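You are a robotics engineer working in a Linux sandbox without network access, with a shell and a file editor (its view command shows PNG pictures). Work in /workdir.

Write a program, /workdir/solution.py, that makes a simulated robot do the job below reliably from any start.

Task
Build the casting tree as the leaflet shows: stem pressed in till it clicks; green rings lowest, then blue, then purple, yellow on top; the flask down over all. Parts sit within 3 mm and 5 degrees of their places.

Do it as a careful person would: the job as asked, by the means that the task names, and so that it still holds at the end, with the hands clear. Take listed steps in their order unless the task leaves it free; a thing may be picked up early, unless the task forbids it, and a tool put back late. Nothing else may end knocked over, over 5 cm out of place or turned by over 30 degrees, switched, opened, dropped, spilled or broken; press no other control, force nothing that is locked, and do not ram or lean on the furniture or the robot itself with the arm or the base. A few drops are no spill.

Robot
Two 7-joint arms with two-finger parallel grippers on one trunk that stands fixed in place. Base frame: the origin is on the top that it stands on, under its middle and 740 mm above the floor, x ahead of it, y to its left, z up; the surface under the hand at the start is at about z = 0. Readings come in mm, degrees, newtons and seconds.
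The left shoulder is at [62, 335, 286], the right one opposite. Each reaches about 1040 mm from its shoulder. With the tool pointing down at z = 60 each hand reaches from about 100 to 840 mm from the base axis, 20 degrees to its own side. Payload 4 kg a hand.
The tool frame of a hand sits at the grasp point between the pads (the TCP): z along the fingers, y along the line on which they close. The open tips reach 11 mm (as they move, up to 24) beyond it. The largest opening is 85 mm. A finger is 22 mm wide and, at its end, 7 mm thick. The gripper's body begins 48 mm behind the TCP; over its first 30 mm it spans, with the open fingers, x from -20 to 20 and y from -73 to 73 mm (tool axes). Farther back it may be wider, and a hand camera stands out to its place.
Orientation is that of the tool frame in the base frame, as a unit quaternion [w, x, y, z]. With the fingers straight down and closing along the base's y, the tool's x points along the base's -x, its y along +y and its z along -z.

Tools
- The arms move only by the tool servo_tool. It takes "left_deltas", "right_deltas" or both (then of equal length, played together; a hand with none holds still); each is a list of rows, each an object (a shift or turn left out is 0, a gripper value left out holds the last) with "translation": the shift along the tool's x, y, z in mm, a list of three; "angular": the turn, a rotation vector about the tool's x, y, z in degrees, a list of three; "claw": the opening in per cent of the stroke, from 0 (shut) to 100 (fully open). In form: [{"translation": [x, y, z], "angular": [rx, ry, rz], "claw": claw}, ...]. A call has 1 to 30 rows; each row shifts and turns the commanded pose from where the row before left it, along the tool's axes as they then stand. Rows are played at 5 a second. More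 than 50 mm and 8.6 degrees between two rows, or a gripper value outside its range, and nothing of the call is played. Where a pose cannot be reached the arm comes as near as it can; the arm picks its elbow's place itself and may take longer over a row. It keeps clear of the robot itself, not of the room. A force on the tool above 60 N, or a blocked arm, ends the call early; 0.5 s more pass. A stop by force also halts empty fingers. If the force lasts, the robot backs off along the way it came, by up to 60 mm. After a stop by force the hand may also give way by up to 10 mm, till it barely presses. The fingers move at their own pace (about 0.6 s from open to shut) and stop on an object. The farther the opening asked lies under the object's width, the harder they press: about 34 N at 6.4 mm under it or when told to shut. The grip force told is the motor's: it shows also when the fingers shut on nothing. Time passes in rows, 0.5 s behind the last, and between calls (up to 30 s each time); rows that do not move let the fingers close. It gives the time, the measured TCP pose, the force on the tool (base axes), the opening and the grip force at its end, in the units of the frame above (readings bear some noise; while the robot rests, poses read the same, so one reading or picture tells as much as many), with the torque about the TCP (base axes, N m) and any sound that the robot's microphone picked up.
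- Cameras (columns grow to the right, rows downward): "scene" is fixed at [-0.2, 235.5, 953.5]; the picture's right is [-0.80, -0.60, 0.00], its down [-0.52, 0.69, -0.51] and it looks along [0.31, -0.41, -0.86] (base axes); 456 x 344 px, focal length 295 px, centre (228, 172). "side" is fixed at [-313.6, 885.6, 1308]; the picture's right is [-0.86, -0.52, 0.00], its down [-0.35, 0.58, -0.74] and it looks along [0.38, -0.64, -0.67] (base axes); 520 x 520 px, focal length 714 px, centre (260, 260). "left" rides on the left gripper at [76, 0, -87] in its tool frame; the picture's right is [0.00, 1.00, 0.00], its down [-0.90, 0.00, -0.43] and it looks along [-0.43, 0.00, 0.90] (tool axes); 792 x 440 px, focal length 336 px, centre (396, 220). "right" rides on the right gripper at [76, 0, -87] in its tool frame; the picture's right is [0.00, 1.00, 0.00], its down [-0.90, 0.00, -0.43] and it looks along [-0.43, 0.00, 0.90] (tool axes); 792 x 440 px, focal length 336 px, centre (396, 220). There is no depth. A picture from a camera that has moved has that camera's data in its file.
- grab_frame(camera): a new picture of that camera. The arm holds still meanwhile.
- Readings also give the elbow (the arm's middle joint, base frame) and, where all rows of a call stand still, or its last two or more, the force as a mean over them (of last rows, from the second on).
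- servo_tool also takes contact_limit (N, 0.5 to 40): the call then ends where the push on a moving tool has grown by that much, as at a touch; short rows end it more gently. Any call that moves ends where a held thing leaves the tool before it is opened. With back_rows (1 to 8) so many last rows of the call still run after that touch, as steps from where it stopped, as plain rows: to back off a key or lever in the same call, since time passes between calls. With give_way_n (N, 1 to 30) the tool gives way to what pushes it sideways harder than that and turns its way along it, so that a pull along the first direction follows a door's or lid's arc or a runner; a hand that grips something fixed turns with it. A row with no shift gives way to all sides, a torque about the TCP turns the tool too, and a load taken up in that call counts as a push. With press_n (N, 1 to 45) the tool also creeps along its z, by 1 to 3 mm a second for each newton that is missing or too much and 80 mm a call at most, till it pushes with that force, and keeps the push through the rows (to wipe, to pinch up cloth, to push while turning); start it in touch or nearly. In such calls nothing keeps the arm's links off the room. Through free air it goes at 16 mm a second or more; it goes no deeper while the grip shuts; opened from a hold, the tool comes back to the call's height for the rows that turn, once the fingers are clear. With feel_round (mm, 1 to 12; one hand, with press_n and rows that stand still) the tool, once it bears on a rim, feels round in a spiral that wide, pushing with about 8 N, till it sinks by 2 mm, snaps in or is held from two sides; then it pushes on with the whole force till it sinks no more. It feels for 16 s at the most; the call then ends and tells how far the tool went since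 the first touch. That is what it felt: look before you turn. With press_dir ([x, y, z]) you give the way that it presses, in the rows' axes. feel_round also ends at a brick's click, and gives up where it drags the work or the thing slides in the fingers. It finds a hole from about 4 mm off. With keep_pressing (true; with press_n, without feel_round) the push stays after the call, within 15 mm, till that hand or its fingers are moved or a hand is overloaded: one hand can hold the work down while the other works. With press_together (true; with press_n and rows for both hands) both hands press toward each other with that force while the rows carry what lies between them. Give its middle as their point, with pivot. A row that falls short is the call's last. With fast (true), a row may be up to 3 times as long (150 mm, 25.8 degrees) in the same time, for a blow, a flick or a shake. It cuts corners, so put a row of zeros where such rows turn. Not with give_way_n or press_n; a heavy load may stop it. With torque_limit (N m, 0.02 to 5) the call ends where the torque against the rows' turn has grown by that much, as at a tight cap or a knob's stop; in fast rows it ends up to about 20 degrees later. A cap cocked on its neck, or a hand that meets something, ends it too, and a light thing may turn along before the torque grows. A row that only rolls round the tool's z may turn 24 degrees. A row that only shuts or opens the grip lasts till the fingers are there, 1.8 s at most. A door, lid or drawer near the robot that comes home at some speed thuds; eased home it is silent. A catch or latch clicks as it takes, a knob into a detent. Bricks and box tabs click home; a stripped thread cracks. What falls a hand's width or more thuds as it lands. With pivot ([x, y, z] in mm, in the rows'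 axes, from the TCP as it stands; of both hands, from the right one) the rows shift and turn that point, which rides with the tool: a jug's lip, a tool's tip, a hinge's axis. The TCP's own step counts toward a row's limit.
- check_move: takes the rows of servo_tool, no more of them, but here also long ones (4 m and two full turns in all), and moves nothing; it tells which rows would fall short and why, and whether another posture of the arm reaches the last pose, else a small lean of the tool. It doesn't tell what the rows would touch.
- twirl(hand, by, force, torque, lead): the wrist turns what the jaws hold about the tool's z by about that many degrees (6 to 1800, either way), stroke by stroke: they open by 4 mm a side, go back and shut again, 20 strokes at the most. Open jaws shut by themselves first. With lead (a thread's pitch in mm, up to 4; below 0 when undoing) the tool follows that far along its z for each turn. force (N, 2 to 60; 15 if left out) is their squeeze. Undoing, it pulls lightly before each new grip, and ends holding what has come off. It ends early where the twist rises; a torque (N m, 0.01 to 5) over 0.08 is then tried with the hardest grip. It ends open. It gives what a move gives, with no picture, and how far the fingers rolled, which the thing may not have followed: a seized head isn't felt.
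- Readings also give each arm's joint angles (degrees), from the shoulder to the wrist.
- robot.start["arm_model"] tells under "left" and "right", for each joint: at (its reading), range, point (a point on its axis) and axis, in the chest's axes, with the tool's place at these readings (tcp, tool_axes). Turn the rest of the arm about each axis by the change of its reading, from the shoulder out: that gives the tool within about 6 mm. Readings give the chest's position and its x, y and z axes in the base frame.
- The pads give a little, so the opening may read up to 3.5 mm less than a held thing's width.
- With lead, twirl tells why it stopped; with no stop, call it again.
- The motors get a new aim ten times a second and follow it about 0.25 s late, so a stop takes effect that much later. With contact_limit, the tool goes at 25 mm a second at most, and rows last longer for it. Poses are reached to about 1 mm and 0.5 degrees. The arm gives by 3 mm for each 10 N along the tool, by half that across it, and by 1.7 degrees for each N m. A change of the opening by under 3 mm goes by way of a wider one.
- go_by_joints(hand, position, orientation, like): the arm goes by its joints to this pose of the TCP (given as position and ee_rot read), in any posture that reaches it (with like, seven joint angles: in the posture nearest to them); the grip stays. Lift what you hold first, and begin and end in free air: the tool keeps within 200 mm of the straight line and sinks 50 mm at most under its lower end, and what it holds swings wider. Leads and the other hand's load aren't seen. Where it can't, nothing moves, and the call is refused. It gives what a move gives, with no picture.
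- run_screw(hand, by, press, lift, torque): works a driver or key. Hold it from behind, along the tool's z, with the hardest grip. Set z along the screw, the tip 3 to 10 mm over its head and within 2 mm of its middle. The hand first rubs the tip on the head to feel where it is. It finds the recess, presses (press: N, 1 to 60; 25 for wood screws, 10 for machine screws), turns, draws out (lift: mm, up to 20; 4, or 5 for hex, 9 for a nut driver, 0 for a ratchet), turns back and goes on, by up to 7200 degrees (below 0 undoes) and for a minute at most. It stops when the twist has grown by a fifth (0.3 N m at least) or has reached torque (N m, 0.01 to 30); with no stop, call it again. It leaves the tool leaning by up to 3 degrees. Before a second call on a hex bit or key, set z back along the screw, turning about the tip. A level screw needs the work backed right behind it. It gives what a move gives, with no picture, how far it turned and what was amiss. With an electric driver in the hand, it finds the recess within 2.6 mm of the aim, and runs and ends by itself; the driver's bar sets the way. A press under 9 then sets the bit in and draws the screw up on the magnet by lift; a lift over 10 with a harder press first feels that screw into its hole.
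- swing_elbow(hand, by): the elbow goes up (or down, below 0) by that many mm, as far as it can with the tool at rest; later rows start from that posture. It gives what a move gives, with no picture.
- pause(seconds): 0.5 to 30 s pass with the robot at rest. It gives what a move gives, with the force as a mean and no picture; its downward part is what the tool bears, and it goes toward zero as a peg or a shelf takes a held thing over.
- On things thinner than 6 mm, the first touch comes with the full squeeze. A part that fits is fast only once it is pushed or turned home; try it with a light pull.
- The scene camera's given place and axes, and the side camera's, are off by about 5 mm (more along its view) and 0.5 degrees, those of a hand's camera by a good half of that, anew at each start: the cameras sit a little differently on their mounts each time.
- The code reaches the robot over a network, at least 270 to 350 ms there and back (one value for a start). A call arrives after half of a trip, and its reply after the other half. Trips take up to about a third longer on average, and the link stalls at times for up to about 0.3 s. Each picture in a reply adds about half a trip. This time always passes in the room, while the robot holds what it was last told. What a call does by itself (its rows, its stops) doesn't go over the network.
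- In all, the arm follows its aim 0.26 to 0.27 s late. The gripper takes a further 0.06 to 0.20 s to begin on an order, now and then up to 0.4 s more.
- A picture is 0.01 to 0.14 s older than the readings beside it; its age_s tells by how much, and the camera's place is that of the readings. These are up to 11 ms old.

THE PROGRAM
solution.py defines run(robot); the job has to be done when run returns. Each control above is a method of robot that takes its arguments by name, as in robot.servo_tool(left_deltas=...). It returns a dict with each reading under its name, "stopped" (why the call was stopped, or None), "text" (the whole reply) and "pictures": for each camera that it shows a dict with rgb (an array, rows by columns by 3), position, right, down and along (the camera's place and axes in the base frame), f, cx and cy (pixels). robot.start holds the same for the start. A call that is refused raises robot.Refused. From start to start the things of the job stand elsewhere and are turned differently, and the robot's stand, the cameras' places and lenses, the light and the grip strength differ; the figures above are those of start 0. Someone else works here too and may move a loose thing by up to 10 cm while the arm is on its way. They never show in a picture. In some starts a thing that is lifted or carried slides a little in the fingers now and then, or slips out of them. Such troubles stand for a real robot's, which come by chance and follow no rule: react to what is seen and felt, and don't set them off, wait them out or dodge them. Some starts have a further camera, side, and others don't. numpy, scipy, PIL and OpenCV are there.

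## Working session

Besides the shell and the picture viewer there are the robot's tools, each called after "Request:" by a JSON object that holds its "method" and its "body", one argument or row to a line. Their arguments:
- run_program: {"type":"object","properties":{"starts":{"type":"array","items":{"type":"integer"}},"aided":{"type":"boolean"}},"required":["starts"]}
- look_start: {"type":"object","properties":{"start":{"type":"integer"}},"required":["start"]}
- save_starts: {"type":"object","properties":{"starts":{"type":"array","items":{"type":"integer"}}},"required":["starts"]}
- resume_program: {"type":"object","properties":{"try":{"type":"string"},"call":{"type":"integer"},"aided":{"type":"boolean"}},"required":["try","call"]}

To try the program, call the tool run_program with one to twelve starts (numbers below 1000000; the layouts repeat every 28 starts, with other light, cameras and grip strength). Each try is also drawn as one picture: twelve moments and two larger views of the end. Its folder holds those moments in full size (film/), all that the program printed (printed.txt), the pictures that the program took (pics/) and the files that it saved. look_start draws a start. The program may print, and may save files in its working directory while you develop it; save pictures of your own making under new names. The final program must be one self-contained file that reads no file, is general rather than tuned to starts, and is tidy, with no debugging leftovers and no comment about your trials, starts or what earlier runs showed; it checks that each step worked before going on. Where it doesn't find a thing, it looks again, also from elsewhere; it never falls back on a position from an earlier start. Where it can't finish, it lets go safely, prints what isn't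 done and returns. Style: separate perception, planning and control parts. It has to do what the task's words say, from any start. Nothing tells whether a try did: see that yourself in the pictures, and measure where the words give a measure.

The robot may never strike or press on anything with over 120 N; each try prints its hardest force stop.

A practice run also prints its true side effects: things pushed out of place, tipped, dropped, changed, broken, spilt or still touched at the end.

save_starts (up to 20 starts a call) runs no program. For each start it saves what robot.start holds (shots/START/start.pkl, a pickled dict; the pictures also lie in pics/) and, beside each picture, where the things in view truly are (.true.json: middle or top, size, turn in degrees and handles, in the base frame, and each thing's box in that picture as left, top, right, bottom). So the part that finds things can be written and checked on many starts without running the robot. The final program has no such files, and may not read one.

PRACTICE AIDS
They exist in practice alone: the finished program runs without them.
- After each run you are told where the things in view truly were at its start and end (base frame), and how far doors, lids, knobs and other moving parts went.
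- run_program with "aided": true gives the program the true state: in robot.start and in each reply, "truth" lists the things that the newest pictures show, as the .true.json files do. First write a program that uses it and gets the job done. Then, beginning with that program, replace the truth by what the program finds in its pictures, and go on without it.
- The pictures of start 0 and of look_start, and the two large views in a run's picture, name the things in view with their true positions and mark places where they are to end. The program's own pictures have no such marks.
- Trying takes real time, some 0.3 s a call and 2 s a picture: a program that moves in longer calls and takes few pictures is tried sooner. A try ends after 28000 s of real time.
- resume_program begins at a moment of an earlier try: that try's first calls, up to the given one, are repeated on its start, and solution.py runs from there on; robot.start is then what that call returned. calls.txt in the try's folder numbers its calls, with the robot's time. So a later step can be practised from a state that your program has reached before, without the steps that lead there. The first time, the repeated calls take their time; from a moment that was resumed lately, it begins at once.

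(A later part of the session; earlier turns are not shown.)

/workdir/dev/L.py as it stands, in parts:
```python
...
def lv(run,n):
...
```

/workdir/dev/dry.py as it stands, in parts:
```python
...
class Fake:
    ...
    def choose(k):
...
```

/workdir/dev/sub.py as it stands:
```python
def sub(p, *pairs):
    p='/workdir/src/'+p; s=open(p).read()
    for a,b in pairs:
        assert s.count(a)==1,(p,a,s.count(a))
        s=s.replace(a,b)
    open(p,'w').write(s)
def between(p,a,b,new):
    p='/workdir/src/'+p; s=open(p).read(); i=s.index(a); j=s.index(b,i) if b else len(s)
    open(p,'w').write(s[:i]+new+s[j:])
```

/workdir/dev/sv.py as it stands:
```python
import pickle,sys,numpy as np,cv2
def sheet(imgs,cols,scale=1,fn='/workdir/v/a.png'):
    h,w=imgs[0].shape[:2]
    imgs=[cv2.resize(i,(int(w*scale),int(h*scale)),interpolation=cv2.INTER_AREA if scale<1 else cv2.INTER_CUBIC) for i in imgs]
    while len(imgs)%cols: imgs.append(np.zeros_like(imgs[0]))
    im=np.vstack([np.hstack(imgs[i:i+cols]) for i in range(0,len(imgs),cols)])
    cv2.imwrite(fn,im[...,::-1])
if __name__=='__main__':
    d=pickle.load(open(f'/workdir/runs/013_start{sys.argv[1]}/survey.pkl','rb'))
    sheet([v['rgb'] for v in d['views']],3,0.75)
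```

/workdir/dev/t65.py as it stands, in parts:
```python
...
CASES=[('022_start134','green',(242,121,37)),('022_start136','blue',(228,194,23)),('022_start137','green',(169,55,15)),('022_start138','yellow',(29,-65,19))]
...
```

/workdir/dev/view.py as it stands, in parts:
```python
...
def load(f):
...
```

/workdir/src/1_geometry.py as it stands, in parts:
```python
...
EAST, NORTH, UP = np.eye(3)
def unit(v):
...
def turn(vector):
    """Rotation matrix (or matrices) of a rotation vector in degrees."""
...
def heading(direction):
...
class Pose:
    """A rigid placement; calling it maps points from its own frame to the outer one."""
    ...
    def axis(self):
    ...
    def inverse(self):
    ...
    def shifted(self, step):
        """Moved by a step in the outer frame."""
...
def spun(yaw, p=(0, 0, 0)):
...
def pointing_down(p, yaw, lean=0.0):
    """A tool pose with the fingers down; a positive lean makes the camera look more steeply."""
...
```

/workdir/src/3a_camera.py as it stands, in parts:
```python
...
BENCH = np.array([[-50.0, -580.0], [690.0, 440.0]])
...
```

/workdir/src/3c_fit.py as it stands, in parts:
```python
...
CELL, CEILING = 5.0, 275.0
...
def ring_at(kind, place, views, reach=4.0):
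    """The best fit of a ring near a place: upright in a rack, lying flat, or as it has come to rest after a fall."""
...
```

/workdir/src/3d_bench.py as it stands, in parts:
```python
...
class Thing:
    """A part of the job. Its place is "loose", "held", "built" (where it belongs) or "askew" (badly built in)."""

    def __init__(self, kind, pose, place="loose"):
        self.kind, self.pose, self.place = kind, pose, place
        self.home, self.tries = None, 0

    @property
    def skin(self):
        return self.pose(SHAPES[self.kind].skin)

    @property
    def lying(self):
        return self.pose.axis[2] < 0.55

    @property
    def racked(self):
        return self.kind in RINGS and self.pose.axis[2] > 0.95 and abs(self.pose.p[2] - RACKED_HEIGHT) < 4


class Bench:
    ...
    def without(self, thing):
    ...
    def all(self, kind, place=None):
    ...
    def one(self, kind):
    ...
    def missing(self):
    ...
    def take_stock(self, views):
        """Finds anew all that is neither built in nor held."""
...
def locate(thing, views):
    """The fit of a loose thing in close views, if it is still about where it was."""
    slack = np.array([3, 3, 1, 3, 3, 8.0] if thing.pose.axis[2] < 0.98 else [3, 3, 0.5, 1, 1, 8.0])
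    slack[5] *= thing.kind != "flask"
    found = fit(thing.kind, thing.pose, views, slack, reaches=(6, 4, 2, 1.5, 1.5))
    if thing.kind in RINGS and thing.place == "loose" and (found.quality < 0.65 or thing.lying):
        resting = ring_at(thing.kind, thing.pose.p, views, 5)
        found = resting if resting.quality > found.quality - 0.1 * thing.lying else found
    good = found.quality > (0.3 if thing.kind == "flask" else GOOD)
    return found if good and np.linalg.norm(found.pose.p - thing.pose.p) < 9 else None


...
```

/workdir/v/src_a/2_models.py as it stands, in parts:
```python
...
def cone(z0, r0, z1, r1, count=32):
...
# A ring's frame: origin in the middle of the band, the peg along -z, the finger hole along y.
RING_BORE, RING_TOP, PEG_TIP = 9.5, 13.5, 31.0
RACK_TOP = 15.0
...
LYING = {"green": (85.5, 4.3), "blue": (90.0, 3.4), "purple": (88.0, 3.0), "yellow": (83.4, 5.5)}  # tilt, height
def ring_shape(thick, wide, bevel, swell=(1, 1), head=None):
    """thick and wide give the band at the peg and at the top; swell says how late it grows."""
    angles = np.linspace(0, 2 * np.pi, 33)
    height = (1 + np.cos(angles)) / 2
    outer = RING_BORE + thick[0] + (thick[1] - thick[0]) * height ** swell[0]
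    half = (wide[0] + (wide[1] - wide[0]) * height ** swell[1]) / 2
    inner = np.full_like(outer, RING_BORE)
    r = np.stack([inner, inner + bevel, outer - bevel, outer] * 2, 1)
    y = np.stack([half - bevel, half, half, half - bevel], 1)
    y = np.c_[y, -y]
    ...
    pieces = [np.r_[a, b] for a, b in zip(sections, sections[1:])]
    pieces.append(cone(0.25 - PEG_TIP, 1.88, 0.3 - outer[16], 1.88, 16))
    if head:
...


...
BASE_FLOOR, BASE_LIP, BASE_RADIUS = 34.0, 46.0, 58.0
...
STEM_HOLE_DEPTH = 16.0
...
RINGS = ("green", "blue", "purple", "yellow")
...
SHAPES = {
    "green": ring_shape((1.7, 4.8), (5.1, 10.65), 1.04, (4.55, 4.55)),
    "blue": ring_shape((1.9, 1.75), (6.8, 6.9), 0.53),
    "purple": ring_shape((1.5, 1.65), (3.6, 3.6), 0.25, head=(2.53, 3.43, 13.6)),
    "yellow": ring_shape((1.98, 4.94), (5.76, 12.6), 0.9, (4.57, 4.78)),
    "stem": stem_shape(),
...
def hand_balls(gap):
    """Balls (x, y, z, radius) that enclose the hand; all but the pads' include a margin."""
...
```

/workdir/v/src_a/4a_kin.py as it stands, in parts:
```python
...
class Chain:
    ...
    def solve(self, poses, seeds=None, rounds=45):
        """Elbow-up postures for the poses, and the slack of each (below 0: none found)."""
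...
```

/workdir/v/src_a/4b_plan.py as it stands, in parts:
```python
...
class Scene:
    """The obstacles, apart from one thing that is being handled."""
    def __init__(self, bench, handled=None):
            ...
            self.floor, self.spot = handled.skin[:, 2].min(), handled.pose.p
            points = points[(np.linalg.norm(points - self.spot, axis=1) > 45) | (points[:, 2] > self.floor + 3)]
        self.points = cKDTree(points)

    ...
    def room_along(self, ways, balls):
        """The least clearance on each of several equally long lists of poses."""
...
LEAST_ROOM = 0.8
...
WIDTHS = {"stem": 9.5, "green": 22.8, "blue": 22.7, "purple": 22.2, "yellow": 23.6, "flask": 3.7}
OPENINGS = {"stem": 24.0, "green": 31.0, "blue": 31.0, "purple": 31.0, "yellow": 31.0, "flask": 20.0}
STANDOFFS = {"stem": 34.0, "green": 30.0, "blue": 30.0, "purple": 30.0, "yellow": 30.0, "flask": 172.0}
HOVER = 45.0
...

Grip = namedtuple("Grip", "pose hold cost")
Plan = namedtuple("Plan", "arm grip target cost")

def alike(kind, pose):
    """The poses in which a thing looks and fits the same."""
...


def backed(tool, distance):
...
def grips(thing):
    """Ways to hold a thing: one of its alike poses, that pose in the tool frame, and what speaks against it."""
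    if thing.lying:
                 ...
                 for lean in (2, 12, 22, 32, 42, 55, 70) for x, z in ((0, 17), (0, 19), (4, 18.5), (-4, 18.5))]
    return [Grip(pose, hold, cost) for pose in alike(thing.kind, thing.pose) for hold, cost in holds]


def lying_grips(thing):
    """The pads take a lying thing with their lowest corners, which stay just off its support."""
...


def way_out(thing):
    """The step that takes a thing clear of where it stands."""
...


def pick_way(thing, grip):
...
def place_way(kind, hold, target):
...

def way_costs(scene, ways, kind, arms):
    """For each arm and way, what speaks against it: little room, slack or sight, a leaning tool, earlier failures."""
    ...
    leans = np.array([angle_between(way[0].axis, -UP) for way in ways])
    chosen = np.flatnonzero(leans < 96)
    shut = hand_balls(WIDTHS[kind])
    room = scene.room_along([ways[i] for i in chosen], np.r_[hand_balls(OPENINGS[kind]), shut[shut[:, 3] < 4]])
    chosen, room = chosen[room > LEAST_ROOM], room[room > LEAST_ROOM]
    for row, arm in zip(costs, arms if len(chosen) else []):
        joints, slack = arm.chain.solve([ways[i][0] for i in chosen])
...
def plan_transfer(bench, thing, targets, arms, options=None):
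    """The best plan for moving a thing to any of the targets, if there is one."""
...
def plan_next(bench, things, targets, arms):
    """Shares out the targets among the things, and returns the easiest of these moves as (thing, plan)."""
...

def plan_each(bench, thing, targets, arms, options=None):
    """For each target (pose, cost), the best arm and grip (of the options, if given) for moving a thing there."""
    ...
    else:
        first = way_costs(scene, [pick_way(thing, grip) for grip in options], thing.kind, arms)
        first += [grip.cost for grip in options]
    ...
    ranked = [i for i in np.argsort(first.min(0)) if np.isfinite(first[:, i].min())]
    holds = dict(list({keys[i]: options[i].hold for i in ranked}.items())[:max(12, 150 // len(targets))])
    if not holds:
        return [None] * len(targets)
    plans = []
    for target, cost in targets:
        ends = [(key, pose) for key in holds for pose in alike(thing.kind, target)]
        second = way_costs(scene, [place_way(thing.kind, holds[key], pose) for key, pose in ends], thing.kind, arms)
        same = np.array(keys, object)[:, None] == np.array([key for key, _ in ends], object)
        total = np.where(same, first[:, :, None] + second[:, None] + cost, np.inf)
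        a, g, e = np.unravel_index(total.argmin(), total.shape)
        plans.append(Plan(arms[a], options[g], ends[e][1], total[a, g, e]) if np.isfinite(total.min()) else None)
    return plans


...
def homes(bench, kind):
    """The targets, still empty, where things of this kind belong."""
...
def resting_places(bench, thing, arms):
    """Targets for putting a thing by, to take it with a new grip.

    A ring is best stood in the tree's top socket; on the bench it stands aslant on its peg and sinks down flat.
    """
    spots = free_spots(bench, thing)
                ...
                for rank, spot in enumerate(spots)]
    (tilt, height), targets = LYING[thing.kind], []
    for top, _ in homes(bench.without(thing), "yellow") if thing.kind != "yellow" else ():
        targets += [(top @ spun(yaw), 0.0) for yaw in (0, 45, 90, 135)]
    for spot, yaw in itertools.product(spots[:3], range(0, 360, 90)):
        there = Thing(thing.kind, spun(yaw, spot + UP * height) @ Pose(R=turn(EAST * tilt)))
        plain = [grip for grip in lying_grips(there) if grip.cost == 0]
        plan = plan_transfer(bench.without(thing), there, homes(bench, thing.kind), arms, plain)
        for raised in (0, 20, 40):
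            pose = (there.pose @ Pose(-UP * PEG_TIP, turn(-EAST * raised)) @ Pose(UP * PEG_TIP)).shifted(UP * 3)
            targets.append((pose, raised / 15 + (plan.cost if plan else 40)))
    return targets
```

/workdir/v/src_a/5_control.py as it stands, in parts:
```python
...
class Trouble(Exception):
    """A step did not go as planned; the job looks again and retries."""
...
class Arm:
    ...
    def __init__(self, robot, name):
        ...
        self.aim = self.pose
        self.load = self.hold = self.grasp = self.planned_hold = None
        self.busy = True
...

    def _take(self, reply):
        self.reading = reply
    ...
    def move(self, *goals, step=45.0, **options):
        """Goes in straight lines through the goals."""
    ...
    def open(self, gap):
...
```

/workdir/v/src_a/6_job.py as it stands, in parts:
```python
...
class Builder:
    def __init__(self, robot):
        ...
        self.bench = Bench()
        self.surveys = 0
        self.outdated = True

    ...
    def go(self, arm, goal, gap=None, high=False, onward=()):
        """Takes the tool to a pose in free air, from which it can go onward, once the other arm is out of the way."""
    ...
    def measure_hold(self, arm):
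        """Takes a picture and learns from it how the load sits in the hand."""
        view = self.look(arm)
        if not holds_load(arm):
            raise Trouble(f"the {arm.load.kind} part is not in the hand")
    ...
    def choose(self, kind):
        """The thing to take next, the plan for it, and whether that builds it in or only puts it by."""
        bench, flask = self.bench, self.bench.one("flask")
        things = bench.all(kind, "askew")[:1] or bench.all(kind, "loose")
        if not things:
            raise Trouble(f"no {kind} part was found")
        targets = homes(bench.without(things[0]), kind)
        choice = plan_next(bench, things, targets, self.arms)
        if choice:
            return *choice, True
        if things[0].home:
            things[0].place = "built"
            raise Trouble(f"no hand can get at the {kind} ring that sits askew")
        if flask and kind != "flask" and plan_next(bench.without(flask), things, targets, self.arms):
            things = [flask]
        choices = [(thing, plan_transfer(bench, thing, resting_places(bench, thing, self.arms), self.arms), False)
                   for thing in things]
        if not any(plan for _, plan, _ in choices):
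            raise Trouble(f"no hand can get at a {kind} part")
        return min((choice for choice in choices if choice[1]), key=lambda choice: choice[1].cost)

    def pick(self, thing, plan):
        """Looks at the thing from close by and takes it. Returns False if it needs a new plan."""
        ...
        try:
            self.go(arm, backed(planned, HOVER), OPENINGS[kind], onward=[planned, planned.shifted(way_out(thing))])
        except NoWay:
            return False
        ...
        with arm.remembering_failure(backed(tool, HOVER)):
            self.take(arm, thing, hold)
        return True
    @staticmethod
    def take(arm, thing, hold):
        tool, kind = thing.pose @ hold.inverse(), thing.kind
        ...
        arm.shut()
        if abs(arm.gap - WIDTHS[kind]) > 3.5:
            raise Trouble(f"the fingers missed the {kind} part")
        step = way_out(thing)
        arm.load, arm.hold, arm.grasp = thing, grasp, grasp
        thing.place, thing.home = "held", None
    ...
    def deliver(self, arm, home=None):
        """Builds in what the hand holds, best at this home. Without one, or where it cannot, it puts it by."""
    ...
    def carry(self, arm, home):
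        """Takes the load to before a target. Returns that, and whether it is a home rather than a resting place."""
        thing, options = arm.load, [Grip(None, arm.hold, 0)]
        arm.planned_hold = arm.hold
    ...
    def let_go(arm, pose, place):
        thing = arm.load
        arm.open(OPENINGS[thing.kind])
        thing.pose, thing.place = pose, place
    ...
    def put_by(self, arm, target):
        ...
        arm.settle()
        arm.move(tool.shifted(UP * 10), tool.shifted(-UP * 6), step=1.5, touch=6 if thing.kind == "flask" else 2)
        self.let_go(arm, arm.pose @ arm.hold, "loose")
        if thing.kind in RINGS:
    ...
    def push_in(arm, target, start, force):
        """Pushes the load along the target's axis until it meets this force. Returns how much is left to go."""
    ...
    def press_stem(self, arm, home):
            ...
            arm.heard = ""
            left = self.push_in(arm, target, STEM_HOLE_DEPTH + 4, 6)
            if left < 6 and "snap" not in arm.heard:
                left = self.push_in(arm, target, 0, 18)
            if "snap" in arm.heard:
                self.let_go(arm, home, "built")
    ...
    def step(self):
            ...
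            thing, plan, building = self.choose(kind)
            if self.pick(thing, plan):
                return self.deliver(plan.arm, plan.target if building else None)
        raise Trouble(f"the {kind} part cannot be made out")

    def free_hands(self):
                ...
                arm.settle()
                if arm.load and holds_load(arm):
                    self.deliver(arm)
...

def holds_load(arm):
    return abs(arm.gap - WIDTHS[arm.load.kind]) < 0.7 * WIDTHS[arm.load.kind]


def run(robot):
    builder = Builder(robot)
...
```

View /workdir/v/a.png

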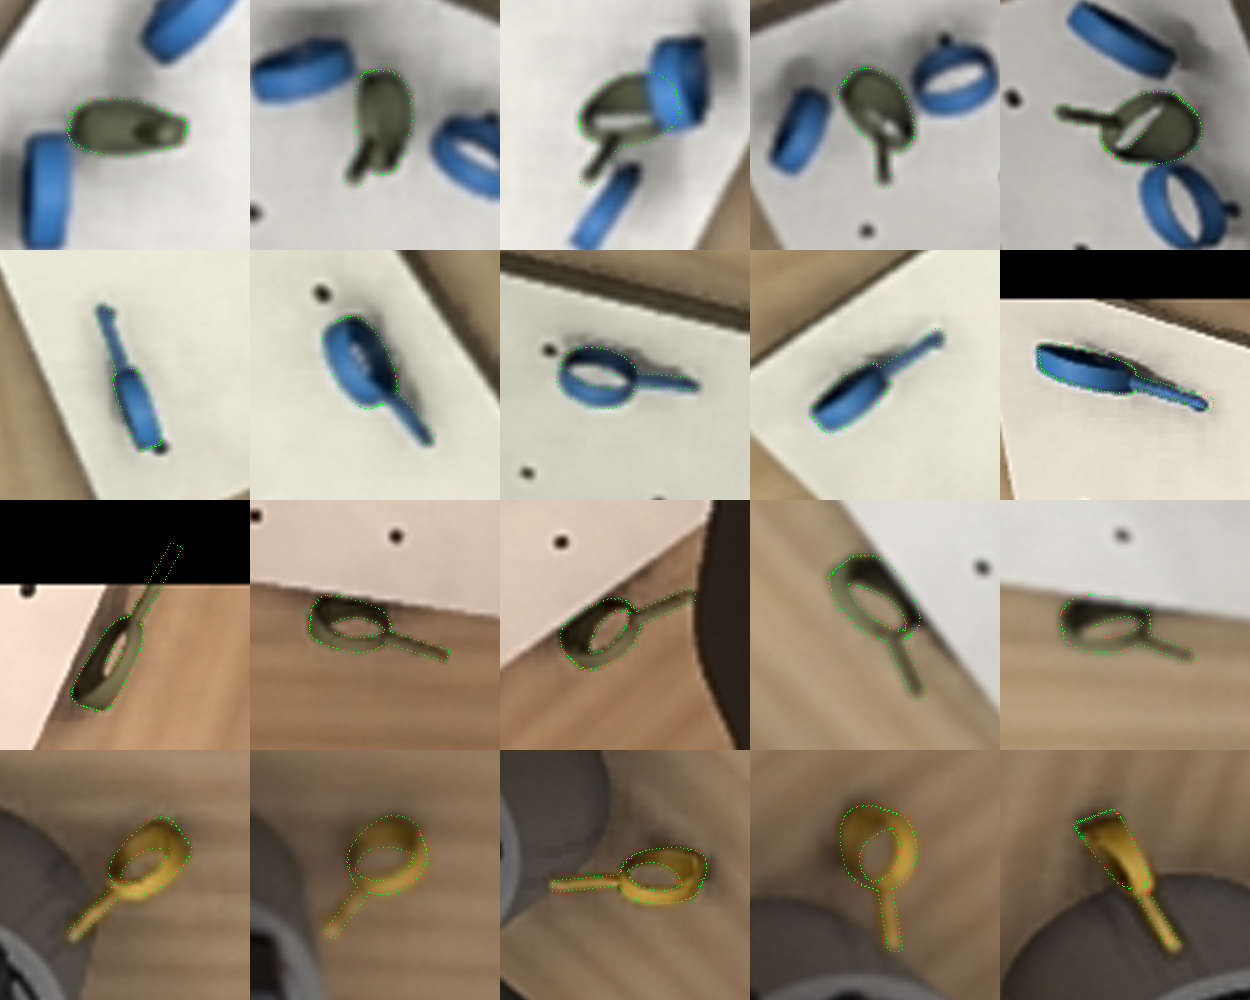

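```bash
cd /workdir/dev; python3 - <<'E'
from sub import *
sub('3d_bench.py',('''    if thing.kind in RINGS and thing.place == "loose" and (found.quality < 0.65 or thing.lying):
        resting = ring_at(thing.kind, thing.pose.p, views, 5)
        found = resting if resting.quality > found.quality - 0.1 * thing.lying else found
''','''    flat = abs(thing.pose.R[2, 1]) > 0.97
    if thing.kind in RINGS and thing.place == "loose" and (found.quality < 0.65 or flat):
        resting = ring_at(thing.kind, thing.pose.p, views, 5)
        found = resting if resting.quality > found.quality + (-0.1 if flat else 0.05) else found
'''))
sub('4b_plan.py',
('self.floor + 3)]','self.floor + 5)]'),
('''OPENINGS = {"stem": 24.0, "green": 31.0, "blue": 31.0, "purple": 31.0, "yellow": 31.0, "flask": 20.0}
''','''BAND_WIDTHS = {"green": 8.0, "blue": 6.8, "purple": 4.5, "yellow": 9.0}
'''),
('"pose hold cost")','"pose hold width cost")'),
('''def alike(kind, pose):''','''def opening(width):
    """How far apart the fingers stand when they come to a grip of this width, or leave it."""
    return 31.0 if width > 15 else 24.0 if width > 7 else 20.0


def alike(kind, pose):'''),
('''one of its alike poses, that pose in the tool frame, and what speaks against it."""''','''one of its alike poses, that pose in the tool frame, the width held, and a cost."""'''),
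('''    return [Grip(pose, hold, cost) for pose in alike(thing.kind, thing.pose) for hold, cost in holds]
''','''    return [Grip(pose, hold, WIDTHS[thing.kind], cost) for pose in alike(thing.kind, thing.pose) for hold, cost in holds]
'''),
('def way_costs(scene, ways, kind, arms):','def way_costs(scene, ways, widths, arms):'),
('''    chosen = np.flatnonzero(leans < 96)
    shut = hand_balls(WIDTHS[kind])
    room = scene.room_along([ways[i] for i in chosen], np.r_[hand_balls(OPENINGS[kind]), shut[shut[:, 3] < 4]])
    chosen, room = chosen[room > LEAST_ROOM], room[room > LEAST_ROOM]
''','''    room = np.zeros(len(ways))
    for width in set(widths):
        group, shut = np.flatnonzero((leans < 96) & np.equal(widths, width)), hand_balls(width)
        room[group] = scene.room_along([ways[i] for i in group], np.r_[hand_balls(opening(width)), shut[shut[:, 3] < 4]])
    chosen, room = np.flatnonzero(room > LEAST_ROOM), room[room > LEAST_ROOM]
'''),
('for grip in options], thing.kind, arms)','for grip in options], [grip.width for grip in options], arms)'),
('''    holds = dict(list({keys[i]: options[i].hold for i in ranked}.items())[:max(12, 150 // len(targets))])
    if not holds:
        return [None] * len(targets)
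    plans = []
    for target, cost in targets:
        ends = [(key, pose) for key in holds for pose in alike(thing.kind, target)]
        second = way_costs(scene, [place_way(thing.kind, holds[key], pose) for key, pose in ends], thing.kind, arms)
        same = np.array(keys, object)[:, None] == np.array([key for key, _ in ends], object)
        total = np.where(same, first[:, :, None] + second[:, None] + cost, np.inf)
        a, g, e = np.unravel_index(total.argmin(), total.shape)
        plans.append(Plan(arms[a], options[g], ends[e][1], total[a, g, e]) if np.isfinite(total.min()) else None)
    return plans
''','''    best = list({keys[i]: options[i] for i in ranked}.items())[:max(12, 150 // len(targets))]
    if not best:
        return [None] * len(targets)
    plans = []
    for target, cost in targets:
        ends = [(key, grip, pose) for key, grip in best for pose in alike(thing.kind, target)]
        widths = np.array([grip.width for _, grip, _ in ends])
        second = way_costs(scene, [place_way(thing.kind, grip.hold, pose) for _, grip, pose in ends], widths, arms)
        second[:, (widths != WIDTHS[thing.kind]) & (target.p[2] > BASE_LIP)] = np.inf
        same = np.array(keys, object)[:, None] == np.array([key for key, _, _ in ends], object)
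        total = np.where(same, first[:, :, None] + second[:, None] + cost, np.inf)
        a, g, e = np.unravel_index(total.argmin(), total.shape)
        plans.append(Plan(arms[a], options[g], ends[e][2], total[a, g, e]) if np.isfinite(total.min()) else None)
    return plans
'''),
('''    A ring is best stood in the tree's top socket; on the bench it stands aslant on its peg and sinks down flat.
''','''    A ring is best stood in the tree's top socket; on the bench it is let go aslant, so that it sinks down flat.
'''),
('''        for raised in (0, 20, 40):
            pose = (there.pose @ Pose(-UP * PEG_TIP, turn(-EAST * raised)) @ Pose(UP * PEG_TIP)).shifted(UP * 3)
            targets.append((pose, raised / 15 + (plan.cost if plan else 40)))
''','''        for raised, rolled in itertools.product((0, 20, 40, -40), (0, 55, -55)):
            R = there.pose.R @ turn(-EAST * raised) @ turn(UP * rolled)
            pose = Pose(spot + UP * ((11 if rolled else 3) - (SHAPES[thing.kind].skin @ R[2]).min()), R)
            targets.append((pose, abs(raised) / 15 + abs(rolled) / 20 + (plan.cost if plan else 40)))
'''),
('spots[:3]','spots[:2]'))
between('4b_plan.py','def lying_grips','def way_out','''def pinches(thing):
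    """Where the pads can close on a lying thing: a point, their line, the width held, and a cost.

    A ring is best held across its band. Held by the band's faces or by the peg, it can only be laid down anew.
    """
    pose, width = thing.pose, WIDTHS[thing.kind]
    level = turn(UP * heading(pose.axis)) @ NORTH
    if thing.kind not in RINGS:
        return [(pose.p, level, width, 0)]
    hole = pose.R[:, 1]
    found = [(pose.p, pose.R @ turn(NORTH * twist) @ EAST, width, abs(twist) / 12) for twist in (0, 16, -16, 32, -32)]
    found += [(pose.p + rise * (UP - hole * hole[2]), hole, BAND_WIDTHS[thing.kind], 3 + rise / 5) for rise in (0, 10)]
    found += [(pose(-UP * 24), turn(UP * yaw) @ level, PEG_WIDTH, 5) for yaw in (0, 45, 90, 135)
              if yaw == 0 or pose.axis[2] < -0.95]
    return [(point, line * np.copysign(1, line @ level), *rest) for point, line, *rest in found if abs(line[2]) < 0.6]


def lying_grips(thing):
    """The pads take a lying thing with their lowest corners, which stay just off its support."""
    found, support = [], thing.skin[:, 2].min()
    sides = [(1, lean) for lean in (48, 38, 28, 15, 0, -15, -30)] + [(-1, lean) for lean in (-15, 0, 15, 30)]
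    lists = (0, 6, -6) if thing.kind in RINGS else (0,)
    for (point, line, width, cost), (side, lean), list_ in itertools.product(pinches(thing), sides, lists):
        slope = 8 * round(np.degrees(np.arcsin(side * line[2])) / 8)
        R = pointing_down(point, heading(side * line) - 90).R @ turn(-EAST * slope) @ turn(NORTH * lean)
        R = R @ turn(EAST * list_)
        down = -R[2]
        corner = np.array([6 * np.clip(4 * down[0], -1, 1), 0, 18.8])
        beyond = max(0, 5.8 + 21 * abs(down[1]) - (point[2] - support))
        if beyond < 6:
            hold = Pose(corner + unit(down * [1, 0, 1]) * beyond + (thing.pose.p - point) @ R, R.T @ thing.pose.R)
            found.append(Grip(thing.pose, hold, width, cost + (side < 0) + abs(list_) / 3))
    return found


''')
sub('2_models.py',('RING_BORE, RING_TOP, PEG_TIP = 9.5, 13.5, 31.0','RING_BORE, RING_TOP, PEG_TIP, PEG_WIDTH = 9.5, 13.5, 31.0, 3.76'),
('cone(0.25 - PEG_TIP, 1.88, 0.3 - outer[16], 1.88, 16)','cone(0.25 - PEG_TIP, PEG_WIDTH / 2, 0.3 - outer[16], PEG_WIDTH / 2, 16)'))
sub('5_control.py',('self.load = self.hold = self.grasp = self.planned_hold = None','self.load = self.hold = self.grasp = self.planned_hold = self.width = None'),
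('''    def _take(self, reply):''','''    @property
    def holds_load(self):
        return abs(self.gap - self.width) < 0.7 * self.width

    def _take(self, reply):'''))
sub('6_job.py',
('if not holds_load(arm):','if not arm.holds_load:'),
('arm.load and holds_load(arm):','arm.load and arm.holds_load:'),
('''def holds_load(arm):
    return abs(arm.gap - WIDTHS[arm.load.kind]) < 0.7 * WIDTHS[arm.load.kind]


''',''),
('''            self.go(arm, backed(planned, HOVER), OPENINGS[kind], onward=[planned, planned.shifted(way_out(thing))])
''','''            onward = [planned, planned.shifted(way_out(thing))]
            self.go(arm, backed(planned, HOVER), opening(plan.grip.width), onward=onward)
'''),
('self.take(arm, thing, hold)','self.take(arm, thing, hold, plan.grip.width)'),
('def take(arm, thing, hold):','def take(arm, thing, hold, width):'),
('if abs(arm.gap - WIDTHS[kind]) > 3.5:','if abs(arm.gap - width) > (3.5 if width == WIDTHS[kind] else 0.7 * width):'),
('arm.load, arm.hold, arm.grasp = thing, grasp, grasp','arm.load, arm.hold, arm.grasp, arm.width = thing, grasp, grasp, width'),
('[Grip(None, arm.hold, 0)]','[Grip(None, arm.hold, arm.width, 0)]'),
('arm.open(OPENINGS[thing.kind])','arm.open(opening(arm.width))'),
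('''        arm.move(tool.shifted(UP * 10), tool.shifted(-UP * 6), step=1.5, touch=6 if thing.kind == "flask" else 2)
''','''        lowest = tool.shifted(-UP * 6 * (arm.width == WIDTHS[thing.kind]))
        arm.move(tool.shifted(UP * 10), lowest, step=1.5, touch=6 if thing.kind == "flask" else 2)
'''),
('''            left = self.push_in(arm, target, STEM_HOLE_DEPTH + 4, 6)
            if left < 6 and "snap" not in arm.heard:
                left = self.push_in(arm, target, 0, 18)
''','''            left = 9 + self.push_in(arm, target.shifted(UP * 9), STEM_HOLE_DEPTH - 5, 6)
            if left < 9:
                self.measure_hold(arm)
                left = self.push_in(arm, target, 0, 18)
'''),
('''        if not things:
            raise Trouble(f"no {kind} part was found")
        targets = homes(bench.without(things[0]), kind)
        choice = plan_next(bench, things, targets, self.arms)
        if choice:
            return *choice, True
        if things[0].home:
            things[0].place = "built"
            raise Trouble(f"no hand can get at the {kind} ring that sits askew")
        if flask and kind != "flask" and plan_next(bench.without(flask), things, targets, self.arms):
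            things = [flask]
        choices = [(thing, plan_transfer(bench, thing, resting_places(bench, thing, self.arms), self.arms), False)
                   for thing in things]
        if not any(plan for _, plan, _ in choices):
            raise Trouble(f"no hand can get at a {kind} part")
        return min((choice for choice in choices if choice[1]), key=lambda choice: choice[1].cost)
''','''        if things:
            targets = homes(bench.without(things[0]), kind)
            choice = plan_next(bench, things, targets, self.arms)
            if choice:
                return *choice, True
            if things[0].home:
                things[0].place = "built"
                raise Trouble(f"no hand can get at the {kind} ring that sits askew")
            if flasks and plan_next(bench.without(flasks[0]), things, targets, self.arms):
                things = flasks
        choice = plan_putting_by(bench, things, self.arms)
        if not choice and self.clearings < 2:
            choice = plan_putting_by(bench, flasks, self.arms)
        if not choice:
            raise Trouble(f"no hand can get at a {kind} part" if things else f"no {kind} part was found")
        return *choice, False
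'''),
('''        """The thing to take next, the plan for it, and whether that builds it in or only puts it by."""
        bench, flask = self.bench, self.bench.one("flask")
''','''        """The thing to take next, the plan for it, and whether that builds it in or only puts it by.

        The flask is cleared away where it hinders, and where it may hide a part that is missing.
        """
        bench, flasks = self.bench, self.bench.all("flask", "loose") if kind != "flask" else []
'''),
('        self.surveys = 0\n','        self.surveys = self.clearings = 0\n'),
('''            if self.pick(thing, plan):
                return self.deliver(''','''            if self.pick(thing, plan):
                if thing.kind != kind:
                    self.clearings, self.outdated = self.clearings + 1, True
                return self.deliver('''))
sub('4b_plan.py',('''def plan_each(''','''def plan_putting_by(bench, things, arms):
    """The easiest move of one of the things to a resting place, as (thing, plan), if there is one."""
    choices = [(thing, plan_transfer(bench, thing, resting_places(bench, thing, arms), arms)) for thing in things]
    return min((choice for choice in choices if choice[1]), key=lambda choice: choice[1].cost, default=None)


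def plan_each('''))
E
cd ..; ./mk.sh; awk 'length>120' src/[0-9]*.py; grep -n "OPENINGS" src/*.py dev/dry.py; grep -n "push left" runs/021_start114/log.txt | head -3; grep -n -A4 "lineup" runs/021_start12[04]/log.txt | head -14 | cut -c1-200; grep -h -m1 -B1 -A1 snap runs/021_*/log.txt | grep -v creep | cut -c1-130 | head -30
```

```text
2031 solution.py
    return [Grip(pose, hold, WIDTHS[thing.kind], cost) for pose in alike(thing.kind, thing.pose) for hold, cost in holds]
        room[group] = scene.room_along([ways[i] for i in group], np.r_[hand_balls(opening(width)), shut[shut[:, 3] < 4]])
15:[ 189.3   382]  push left 13.2 off [ 0.4  0.  13.2 -0.3 -0.1 -0.1] F [-0.4  0.3  0.1]
20:[ 211.6   414]  push left 0.1 off [-0.2 -0.4  0.1  0.4 -0.2 -0.3] F [-0.6 -0.4 -2.9]
35:[ 308.0   538]  push left -1.1 off [-0.  -0.4 -1.1  0.1 -0.1  0.1] F [-0.6 -2.4  2. ]
runs/021_start120/log.txt:14:[ 202.6   398]  lineup [-0.39 -0.17 -0.01]
runs/021_start120/log.txt-15-[ 213.1   410]   creep [-0.3 -0.1 -0.1  0.1 -0.   0.2]
runs/021_start120/log.txt-16-[ 217.6   415]    reply touch snap [348.9 -49.5 163.7] [-1.4  0.5  0.2]
runs/021_start120/log.txt-17-[ 219.0   418]  push left 0.8 off [-0.4 -0.1  0.8  0.1  0.1  0.3] F [-0.  -0.1  0.4]
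runs/021_start120/log.txt-18-[ 230.8   428]   at left [316. -50. 212.] q [ 31  30 -50 100  42  63  83] elbow [243 235 652]
--
runs/021_start120/log.txt:30:[ 307.2   534]  lineup [-0.41 -0.01 -0.  ]
runs/021_start120/log.txt-31-[ 316.1   544]   creep [-0.1 -0.4  0.2  0.   0.1 -0.3]
runs/021_start120/log.txt-32-[ 319.8   548]    reply touch None [373.  -25.1 112.4] [ 0.8  0.9 -0.1]
runs/021_start120/log.txt-33-[ 321.2   549]  push left 0.4 off [ 0.1 -0.4  0.4 -0.3  0.1 -0.4] F [ 0.1 -0.5  0.6]
runs/021_start120/log.txt-34-[ 327.8   558]  judge 22 green q0.69 True [ 0.2  0.5 -0.4 -0.2  0.1 -1.2] TRUE d[-0.1  0.4 -0.2] yaw135 tilt46 (mine 45.7)
--
runs/021_start120/log.txt:43:[ 383.8   622]  lineup [0.31 0.36 0.09]
runs/021_start120/log.txt-44-[ 395.4   634]   creep [-0.9 -0.6  0.3 -0.1 -0.1 -0.1]
[ 209.0   410]    reply touch snap [ 348.5 -149.5  164.4] [-0.89  0.9   4.13]
[ 211.6   414]  push left 0.1 off [-0.2 -0.4  0.1  0.4 -0.2 -0.3] F [-0.6 -0.4 -2.9]
--
[ 217.6   415]    reply touch snap [348.9 -49.5 163.7] [-1.4  0.5  0.2]
[ 219.0   418]  push left 0.8 off [-0.4 -0.1  0.8  0.1  0.1  0.3] F [-0.  -0.1  0.4]
--
[ 202.0   411]    reply touch snap [299.6  -0.1 165.8] [-1.1  1.6 -0.1]
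[ 203.3   412]  push left 1.3 off [-0.1  0.5  1.3 -0.3 -0.2  0.2] F [ 0.8  1.  -0.1]
--
[ 199.1   410]    reply touch snap [348.7 -49.7 164.2] [ 0.7 -0.5 -2.2]
[ 200.4   412]  push left 1.4 off [ 0.3  0.4  1.4 -0.3  0.2  0. ] F [-0.3 -0.4 -2.8]
--
[ 201.7   407]    reply touch snap [ 349.6 -149.2  163.5] [-0.8  0.7  0. ]
[ 203.1   408]  push left 0.1 off [-0.1 -0.1  0.1  0.1 -0.1  0.1] F [ 0.8 -1.2 -0.9]
--
[ 331.0   621]    reply touch snap [349.5  50.1 164.5] [ 0.5 -0.8 -0.7]
[ 333.7   624]  push left -0.1 off [-0.3 -0.5 -0.1  0.1  0.2 -0.2] F [0.3 0.1 0.3]
--
[ 234.0   455]    reply touch snap [348.3 -50.2 164.4] [ 0.5 -0.2 -0.4]
[ 235.3   458]  push left 0.6 off [-0.2  0.1  0.6 -0.4 -0.  -0.4] F [0.4 0.2 0.3]
--
[ 223.2   409]    reply None snap [ 349.  -150.6  165. ] [0.17 0.31 5.37]
[ 223.2   409]  push left 0.4 off [-0.2 -0.   0.4 -0.   0.1 -0.3] F [0.2 0.3 5.4]
--
[ 200.6   418]    reply touch snap [348.9   0.  165.4] [ 0.3 -0.1  0.7]
[ 201.9   421]  push left 0.9 off [ 0.   0.3  0.9 -0.2  0.1 -0.3] F [-0.2 -0.3  0.3]
--
[ 206.2   386]    reply touch snap [348.5 -49.7 165.4] [ 0.9 -1.9  0.7]
[ 207.5   388]  push left 0.4 off [-0.2  0.   0.4  0.  -0.2 -0.1] F [ 0.3 -2.4 -0.4]
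--
```

```bash
cd /workdir/dev; python3 - <<'E'
from sub import *
sub('4b_plan.py',('''    return [Grip(pose, hold, WIDTHS[thing.kind], cost) for pose in alike(thing.kind, thing.pose) for hold, cost in holds]
''','''    width = WIDTHS[thing.kind]
    return [Grip(pose, hold, width, cost) for pose in alike(thing.kind, thing.pose) for hold, cost in holds]
'''),('''        room[group] = scene.room_along([ways[i] for i in group], np.r_[hand_balls(opening(width)), shut[shut[:, 3] < 4]])
''','''        balls = np.r_[hand_balls(opening(width)), shut[shut[:, 3] < 4]]
        room[group] = scene.room_along([ways[i] for i in group], balls)
'''))
E
export OMP_NUM_THREADS=1 OPENBLAS_NUM_THREADS=1; cat > t68.py <<'E'
from t65 import *
from dry import Fake
def state(run,n):
    V=[lv(run,i) for i in range(n-11,n+1)]; B=Builder(Fake(pickle.load(open(f'/workdir/runs/{run}/start.pkl','rb'))))
    b=B.bench; b.things=V[0].things
    th,_=pickle.load(open(sorted(glob.glob(f'/workdir/runs/{run}/bench*.pkl'))[0],'rb')); b.racks=[p for k,p,R,pl in th if Thing(k,Pose(p,R)).racked]
    t0=time.time(); b.take_stock(V); print(run,'stock %.0fs'%(time.time()-t0),'missing',b.missing()); return B,V
def show(B,k):
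    t0=time.time()
    try: t,p,bl=B.choose(k); tool=p.grip.pose@p.grip.hold.inverse(); print('  ',t.kind,t.pose.p,'w',p.grip.width,p.arm.name,'cost %.1f'%p.cost,'tool axis',tool.axis,'y',tool.R[:,1],'->',p.target.p,'hole z %.2f'%p.target.R[2,1],bl,'%.0fs'%(time.time()-t0))
    except Trouble as e: print('  ',e)
if __name__=='__main__':
  for run,k,p in CASES:
    n=int(sorted(glob.glob(f'/workdir/runs/{run}/bench*.pkl'))[-1][-7:-4]) - 24*run.endswith('134')
    B,V=state(run,n); show(B,k)
E
python3 t68.py
```

```text
022_start134 stock 30s missing []
   green [241.58 120.98  27.26] w 3.76 left cost 51.1 tool axis [ 0.41  0.46 -0.79] y [ 0.75 -0.66  0.  ] -> [510.   200.    15.04] hole z 0.81 False 4s
022_start136 stock 18s missing []
   blue [227.63 203.11  25.14] w 6.8 left cost 50.2 tool axis [-0.04  0.5  -0.87] y [-1.   -0.08 -0.  ] -> [145.   -45.    21.81] hole z -0.57 False 5s
022_start137 stock 48s missing []
   green [169.32  62.81   9.84] w 22.8 left cost 60.4 tool axis [ 0.06  0.56 -0.83] y [-0.09 -0.82 -0.56] -> [450.   200.    15.04] hole z 0.81 False 2s
022_start138 stock 9s missing []
   flask [ 435.14 -309.98  152.43] w 3.7 right cost 1.4 tool axis [-0.  0. -1.] y [ 1.  0. -0.] -> [ 535. -260.  152.] hole z 0.00 False 2s
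```

```bash
cd /workdir/dev; python3 - <<'E'
from sub import *
sub('4b_plan.py',('''    (tilt, height), targets = LYING[thing.kind], []
    for top, _ in homes(bench.without(thing), "yellow") if thing.kind != "yellow" else ():
        targets += [(top @ spun(yaw), 0.0) for yaw in (0, 45, 90, 135)]
''','''    (tilt, height), others = LYING[thing.kind], bench.without(thing)
    tops = homes(others, "yellow")
    if thing.kind != "yellow":
        tops = [(top @ spun(yaw), 0.0) for top, _ in tops for yaw in (0, 45, 90, 135)]
    targets = [] if thing.kind == "yellow" else list(tops)
'''),('''        plan = plan_transfer(bench.without(thing), there, homes(bench, thing.kind), arms, plain)
''','''        onward = plan_transfer(others, there, tops, arms, plain)
'''),('''            targets.append((pose, abs(raised) / 15 + abs(rolled) / 20 + (plan.cost if plan else 40)))
''','''            targets.append((pose, abs(raised) / 15 + abs(rolled) / 20 + (onward.cost + 10 if onward else 50)))
'''))
E
export OMP_NUM_THREADS=1 OPENBLAS_NUM_THREADS=1; cat > t69.py <<'E'
from t68 import *
import S
T=S.tumbled
def tt(k,p,v,r):
    t0=time.time(); f=T(k,p,v,r); print('    tumbled',k,p,'q%.2f'%f.quality,f.pose.p,'%.1fs'%(time.time()-t0)); return f
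S.tumbled=tt
for run,k,p in CASES[2:]:
    n=int(sorted(glob.glob(f'/workdir/runs/{run}/bench*.pkl'))[-1][-7:-4]) - 24*run.endswith('134')
    B,V=state(run,n); show(B,k)
b=B.bench; t=b.all('yellow')[0]; print(t.pose.p); c=np.round((t.pose.p[:2]-BENCH[0])/CELL).astype(int); print(b.heights[c[0]-10:c[0]+9,c[1]-9:c[1]+12].astype(int))
G=grips(t); W=[pick_way(t,g) for g in G]; sc=Scene(b,t)
for g,w in zip(G,W):
    r=sc.room_along([w],hand_balls(opening(g.width)))[0]
    if r>0.8 and abs(g.cost-round(g.cost))<0.01: print(g.width,w[0].axis,w[0].R[:,0],'room %.1f'%r,[a.chain.solve([w[0],w[3],w[-1]])[1].round() for a in B.arms])
E
python3 t69.py
```

```text
    tumbled green [ 360. -550.   35.] q0.00 [ 366.44 -540.09   33.56] 0.3s
    tumbled green [175.   62.5  19. ] q0.79 [169.32  62.81   9.84] 3.5s
    tumbled green [307.5 -75.   35. ] q0.00 [313.17 -73.46  49.  ] 0.5s
    tumbled green [305. -20.  35.] q0.00 [309.23 -23.59  62.26] 0.4s
    tumbled blue [ 292.5 -550.    19. ] q0.36 [ 274.86 -538.84   23.92] 3.4s
    tumbled blue [ 555.  -157.5   35. ] q0.30 [ 555.32 -141.96   55.7 ] 4.4s
    tumbled blue [ 362.5 -547.5   19. ] q0.00 [ 367.74 -550.8    22.75] 0.3s
    tumbled purple [ 167.5 -212.5   35. ] q0.49 [ 169.86 -211.3    34.38] 4.3s
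    tumbled purple [ 180.  -252.5   35. ] q0.42 [ 184.09 -250.97   34.17] 4.1s
    tumbled purple [ 195.  -542.5   19. ] q0.34 [ 200.18 -553.87   28.77] 2.1s
    tumbled purple [ 152.5 -172.5   35. ] q0.37 [ 149.58 -173.97   38.57] 4.1s
    tumbled purple [ 137.5 -132.5   35. ] q0.36 [ 141.36 -132.45   34.04] 4.4s
    tumbled purple [ 560. -160.   35.] q0.34 [ 557.14 -157.59   58.82] 4.8s
    tumbled purple [ 277.5 -560.    19. ] q0.00 [ 281.46 -545.6    20.15] 0.2s
    tumbled yellow [482.5 417.5   4. ] q0.40 [481.54 416.36   9.93] 1.8s
    tumbled yellow [165.  65.   4.] q0.23 [172.08  63.85  10.49] 3.2s
    tumbled yellow [ 565. -150.   35.] q0.00 [ 560.87 -153.98   39.78] 0.4s
022_start137 stock 52s missing []
   green [169.32  62.81   9.84] w 22.8 left cost 34.7 tool axis [ 0.06  0.56 -0.83] y [-0.09 -0.82 -0.56] -> [450.   200.    15.04] hole z 0.81 False 4s
    tumbled yellow [ 25.  -72.5   4. ] q0.71 [ 29.69 -69.73  12.78] 4.9s
    tumbled yellow [482.5 417.5   4. ] q0.36 [480.86 412.59  14.8 ] 2.0s
    tumbled yellow [550.  -97.5  35. ] q0.00 [546.56 -89.91  35.78] 0.4s
022_start138 stock 10s missing []
   flask [ 435.14 -309.98  152.43] w 3.7 right cost 1.4 tool axis [-0.  0. -1.] y [ 1.  0. -0.] -> [ 535. -260.  152.] hole z 0.00 False 2s
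[ 29.69 -69.73  12.78]
[[  0   0   0   0   0   0   0   0   0   0   0   0   0   0 275 275 275 275 275 275 275]
 [  0   0   0   0   0   0   0   0   0   0   0   0   0   0 275 275 275 275 275 275 275]
 [  0   0   0   0   0   0   0   0   0   0   0   0   0   0 275 275 275 275 275 275 275]
 [  0   0   0   0   0   0   0   0   0   0   0   0   0   0 275 275 275 275 275 275 275]
 [  0   0   0   0   0   0   0   0   0   0   0   0   0   6 275 275 275 275 275 275 275]
 [  0   0   0   0   0   0   0   0   0   0   0   0   0   6 275 275 275 275 275 275 275]
 [  0   0   0   0   0   0   0   0   0   0   0   0   0   6 275 275 275 275 275 275 275]
 [  0   0   0   0   0   0   0   0   0   0   0   0   0   0 275 275 275 275 275 275 275]
 [  0   0   0   0   0   0   0   0   0   0   0   0   0   0   0   0 275 275 275 275  12]
 [  0   0   0   0   0   0   0   0   0   0   0   0   0   0   0   0   0   0 275 275  12]
 [  0   0   0   0   0   0   0   0   0   0   0   0   0   0   0   0   0   0   0   6   6]
 [  0   0   0   0   0   0   0   0   0   0   0   0   0   0   0   0   0   0   0   0   0]
 [  0   0   0   0   0   0   0   0   0   0   0   0   0   0   0   0   0   0   0   0   0]
 [  0   0   0   0   0   0   0   0   0   0   0   0   0   0   0   0   0   0   0   0   0]
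 [  0   0   0   0   0   0   0   0   0   0   0   0   0   0   0   0   0   0   0   0   0]
 [  0   0   0   0   0   0   0   0   0   0   0   0   0   0   0   0   0   0   0   0   0]
 [  0   0   0   0   0   0   0   0   0   0   0   0   0   0   0   0   0   0   0   0   0]
 [  0   0   0   0   0   0   0   0   0   0   0   0   0   0   0   0   0   0   0   0   0]
 [  0   0   0   0   0   0   0   0   0   0   0   0   0   0   0   0   0   0   0   0   0]]
9.0 [-0.27  0.69 -0.67] [-0.24  0.62  0.74] room 13.4 [array([ -1.,  -1., -19.]), array([-23., -23., -30.])]
9.0 [-0.36  0.65 -0.67] [-0.24  0.62  0.74] room 12.0 [array([-29., -32., -15.]), array([ -7.,  -4., -10.])]
9.0 [-0.17  0.73 -0.67] [-0.24  0.62  0.74] room 12.0 [array([ -1.,  -1., -23.]), array([-40., -42., -49.])]
9.0 [-0.22  0.57 -0.79] [-0.28  0.74  0.62] room 7.7 [array([ -1.,  -1., -12.]), array([-13., -21., -19.])]
9.0 [-0.32  0.53 -0.78] [-0.28  0.74  0.62] room 11.2 [array([-28., -30.,  -9.]), array([ 1., -3., -4.])]
9.0 [-0.12  0.61 -0.78] [-0.28  0.74  0.62] room 7.8 [array([ -1.,  -1., -15.]), array([-24., -36., -29.])]
9.0 [-0.27  0.69 -0.67] [-0.24  0.62  0.74] room 16.0 [array([ -1.,  -1., -19.]), array([-24., -23., -30.])]
9.0 [-0.36  0.65 -0.67] [-0.24  0.62  0.74] room 16.0 [array([-32., -34., -15.]), array([ -7.,  -4., -10.])]
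9.0 [-0.17  0.73 -0.67] [-0.24  0.62  0.74] room 16.0 [array([ -1.,  -1., -23.]), array([-40., -42., -49.])]
9.0 [-0.22  0.57 -0.79] [-0.28  0.74  0.62] room 7.7 [array([ -1.,  -1., -12.]), array([-13., -21., -19.])]
9.0 [-0.32  0.53 -0.78] [-0.28  0.74  0.62] room 11.1 [array([-28., -29.,  -9.]), array([ 1., -3., -4.])]
9.0 [-0.12  0.61 -0.78] [-0.28  0.74  0.62] room 7.9 [array([ -1.,  -1., -15.]), array([-24., -36., -29.])]
3.76 [-0.29  0.69 -0.67] [-0.26  0.62  0.74] room 2.3 [array([ -1.,  -1., -19.]), array([-18., -20., -24.])]
3.76 [-0.38  0.64 -0.67] [-0.26  0.62  0.74] room 3.4 [array([-27., -29., -14.]), array([-2., -1., -5.])]
3.76 [-0.19  0.72 -0.67] [-0.26  0.62  0.74] room 1.3 [array([ -1.,  -1., -23.]), array([-32., -40., -42.])]
```

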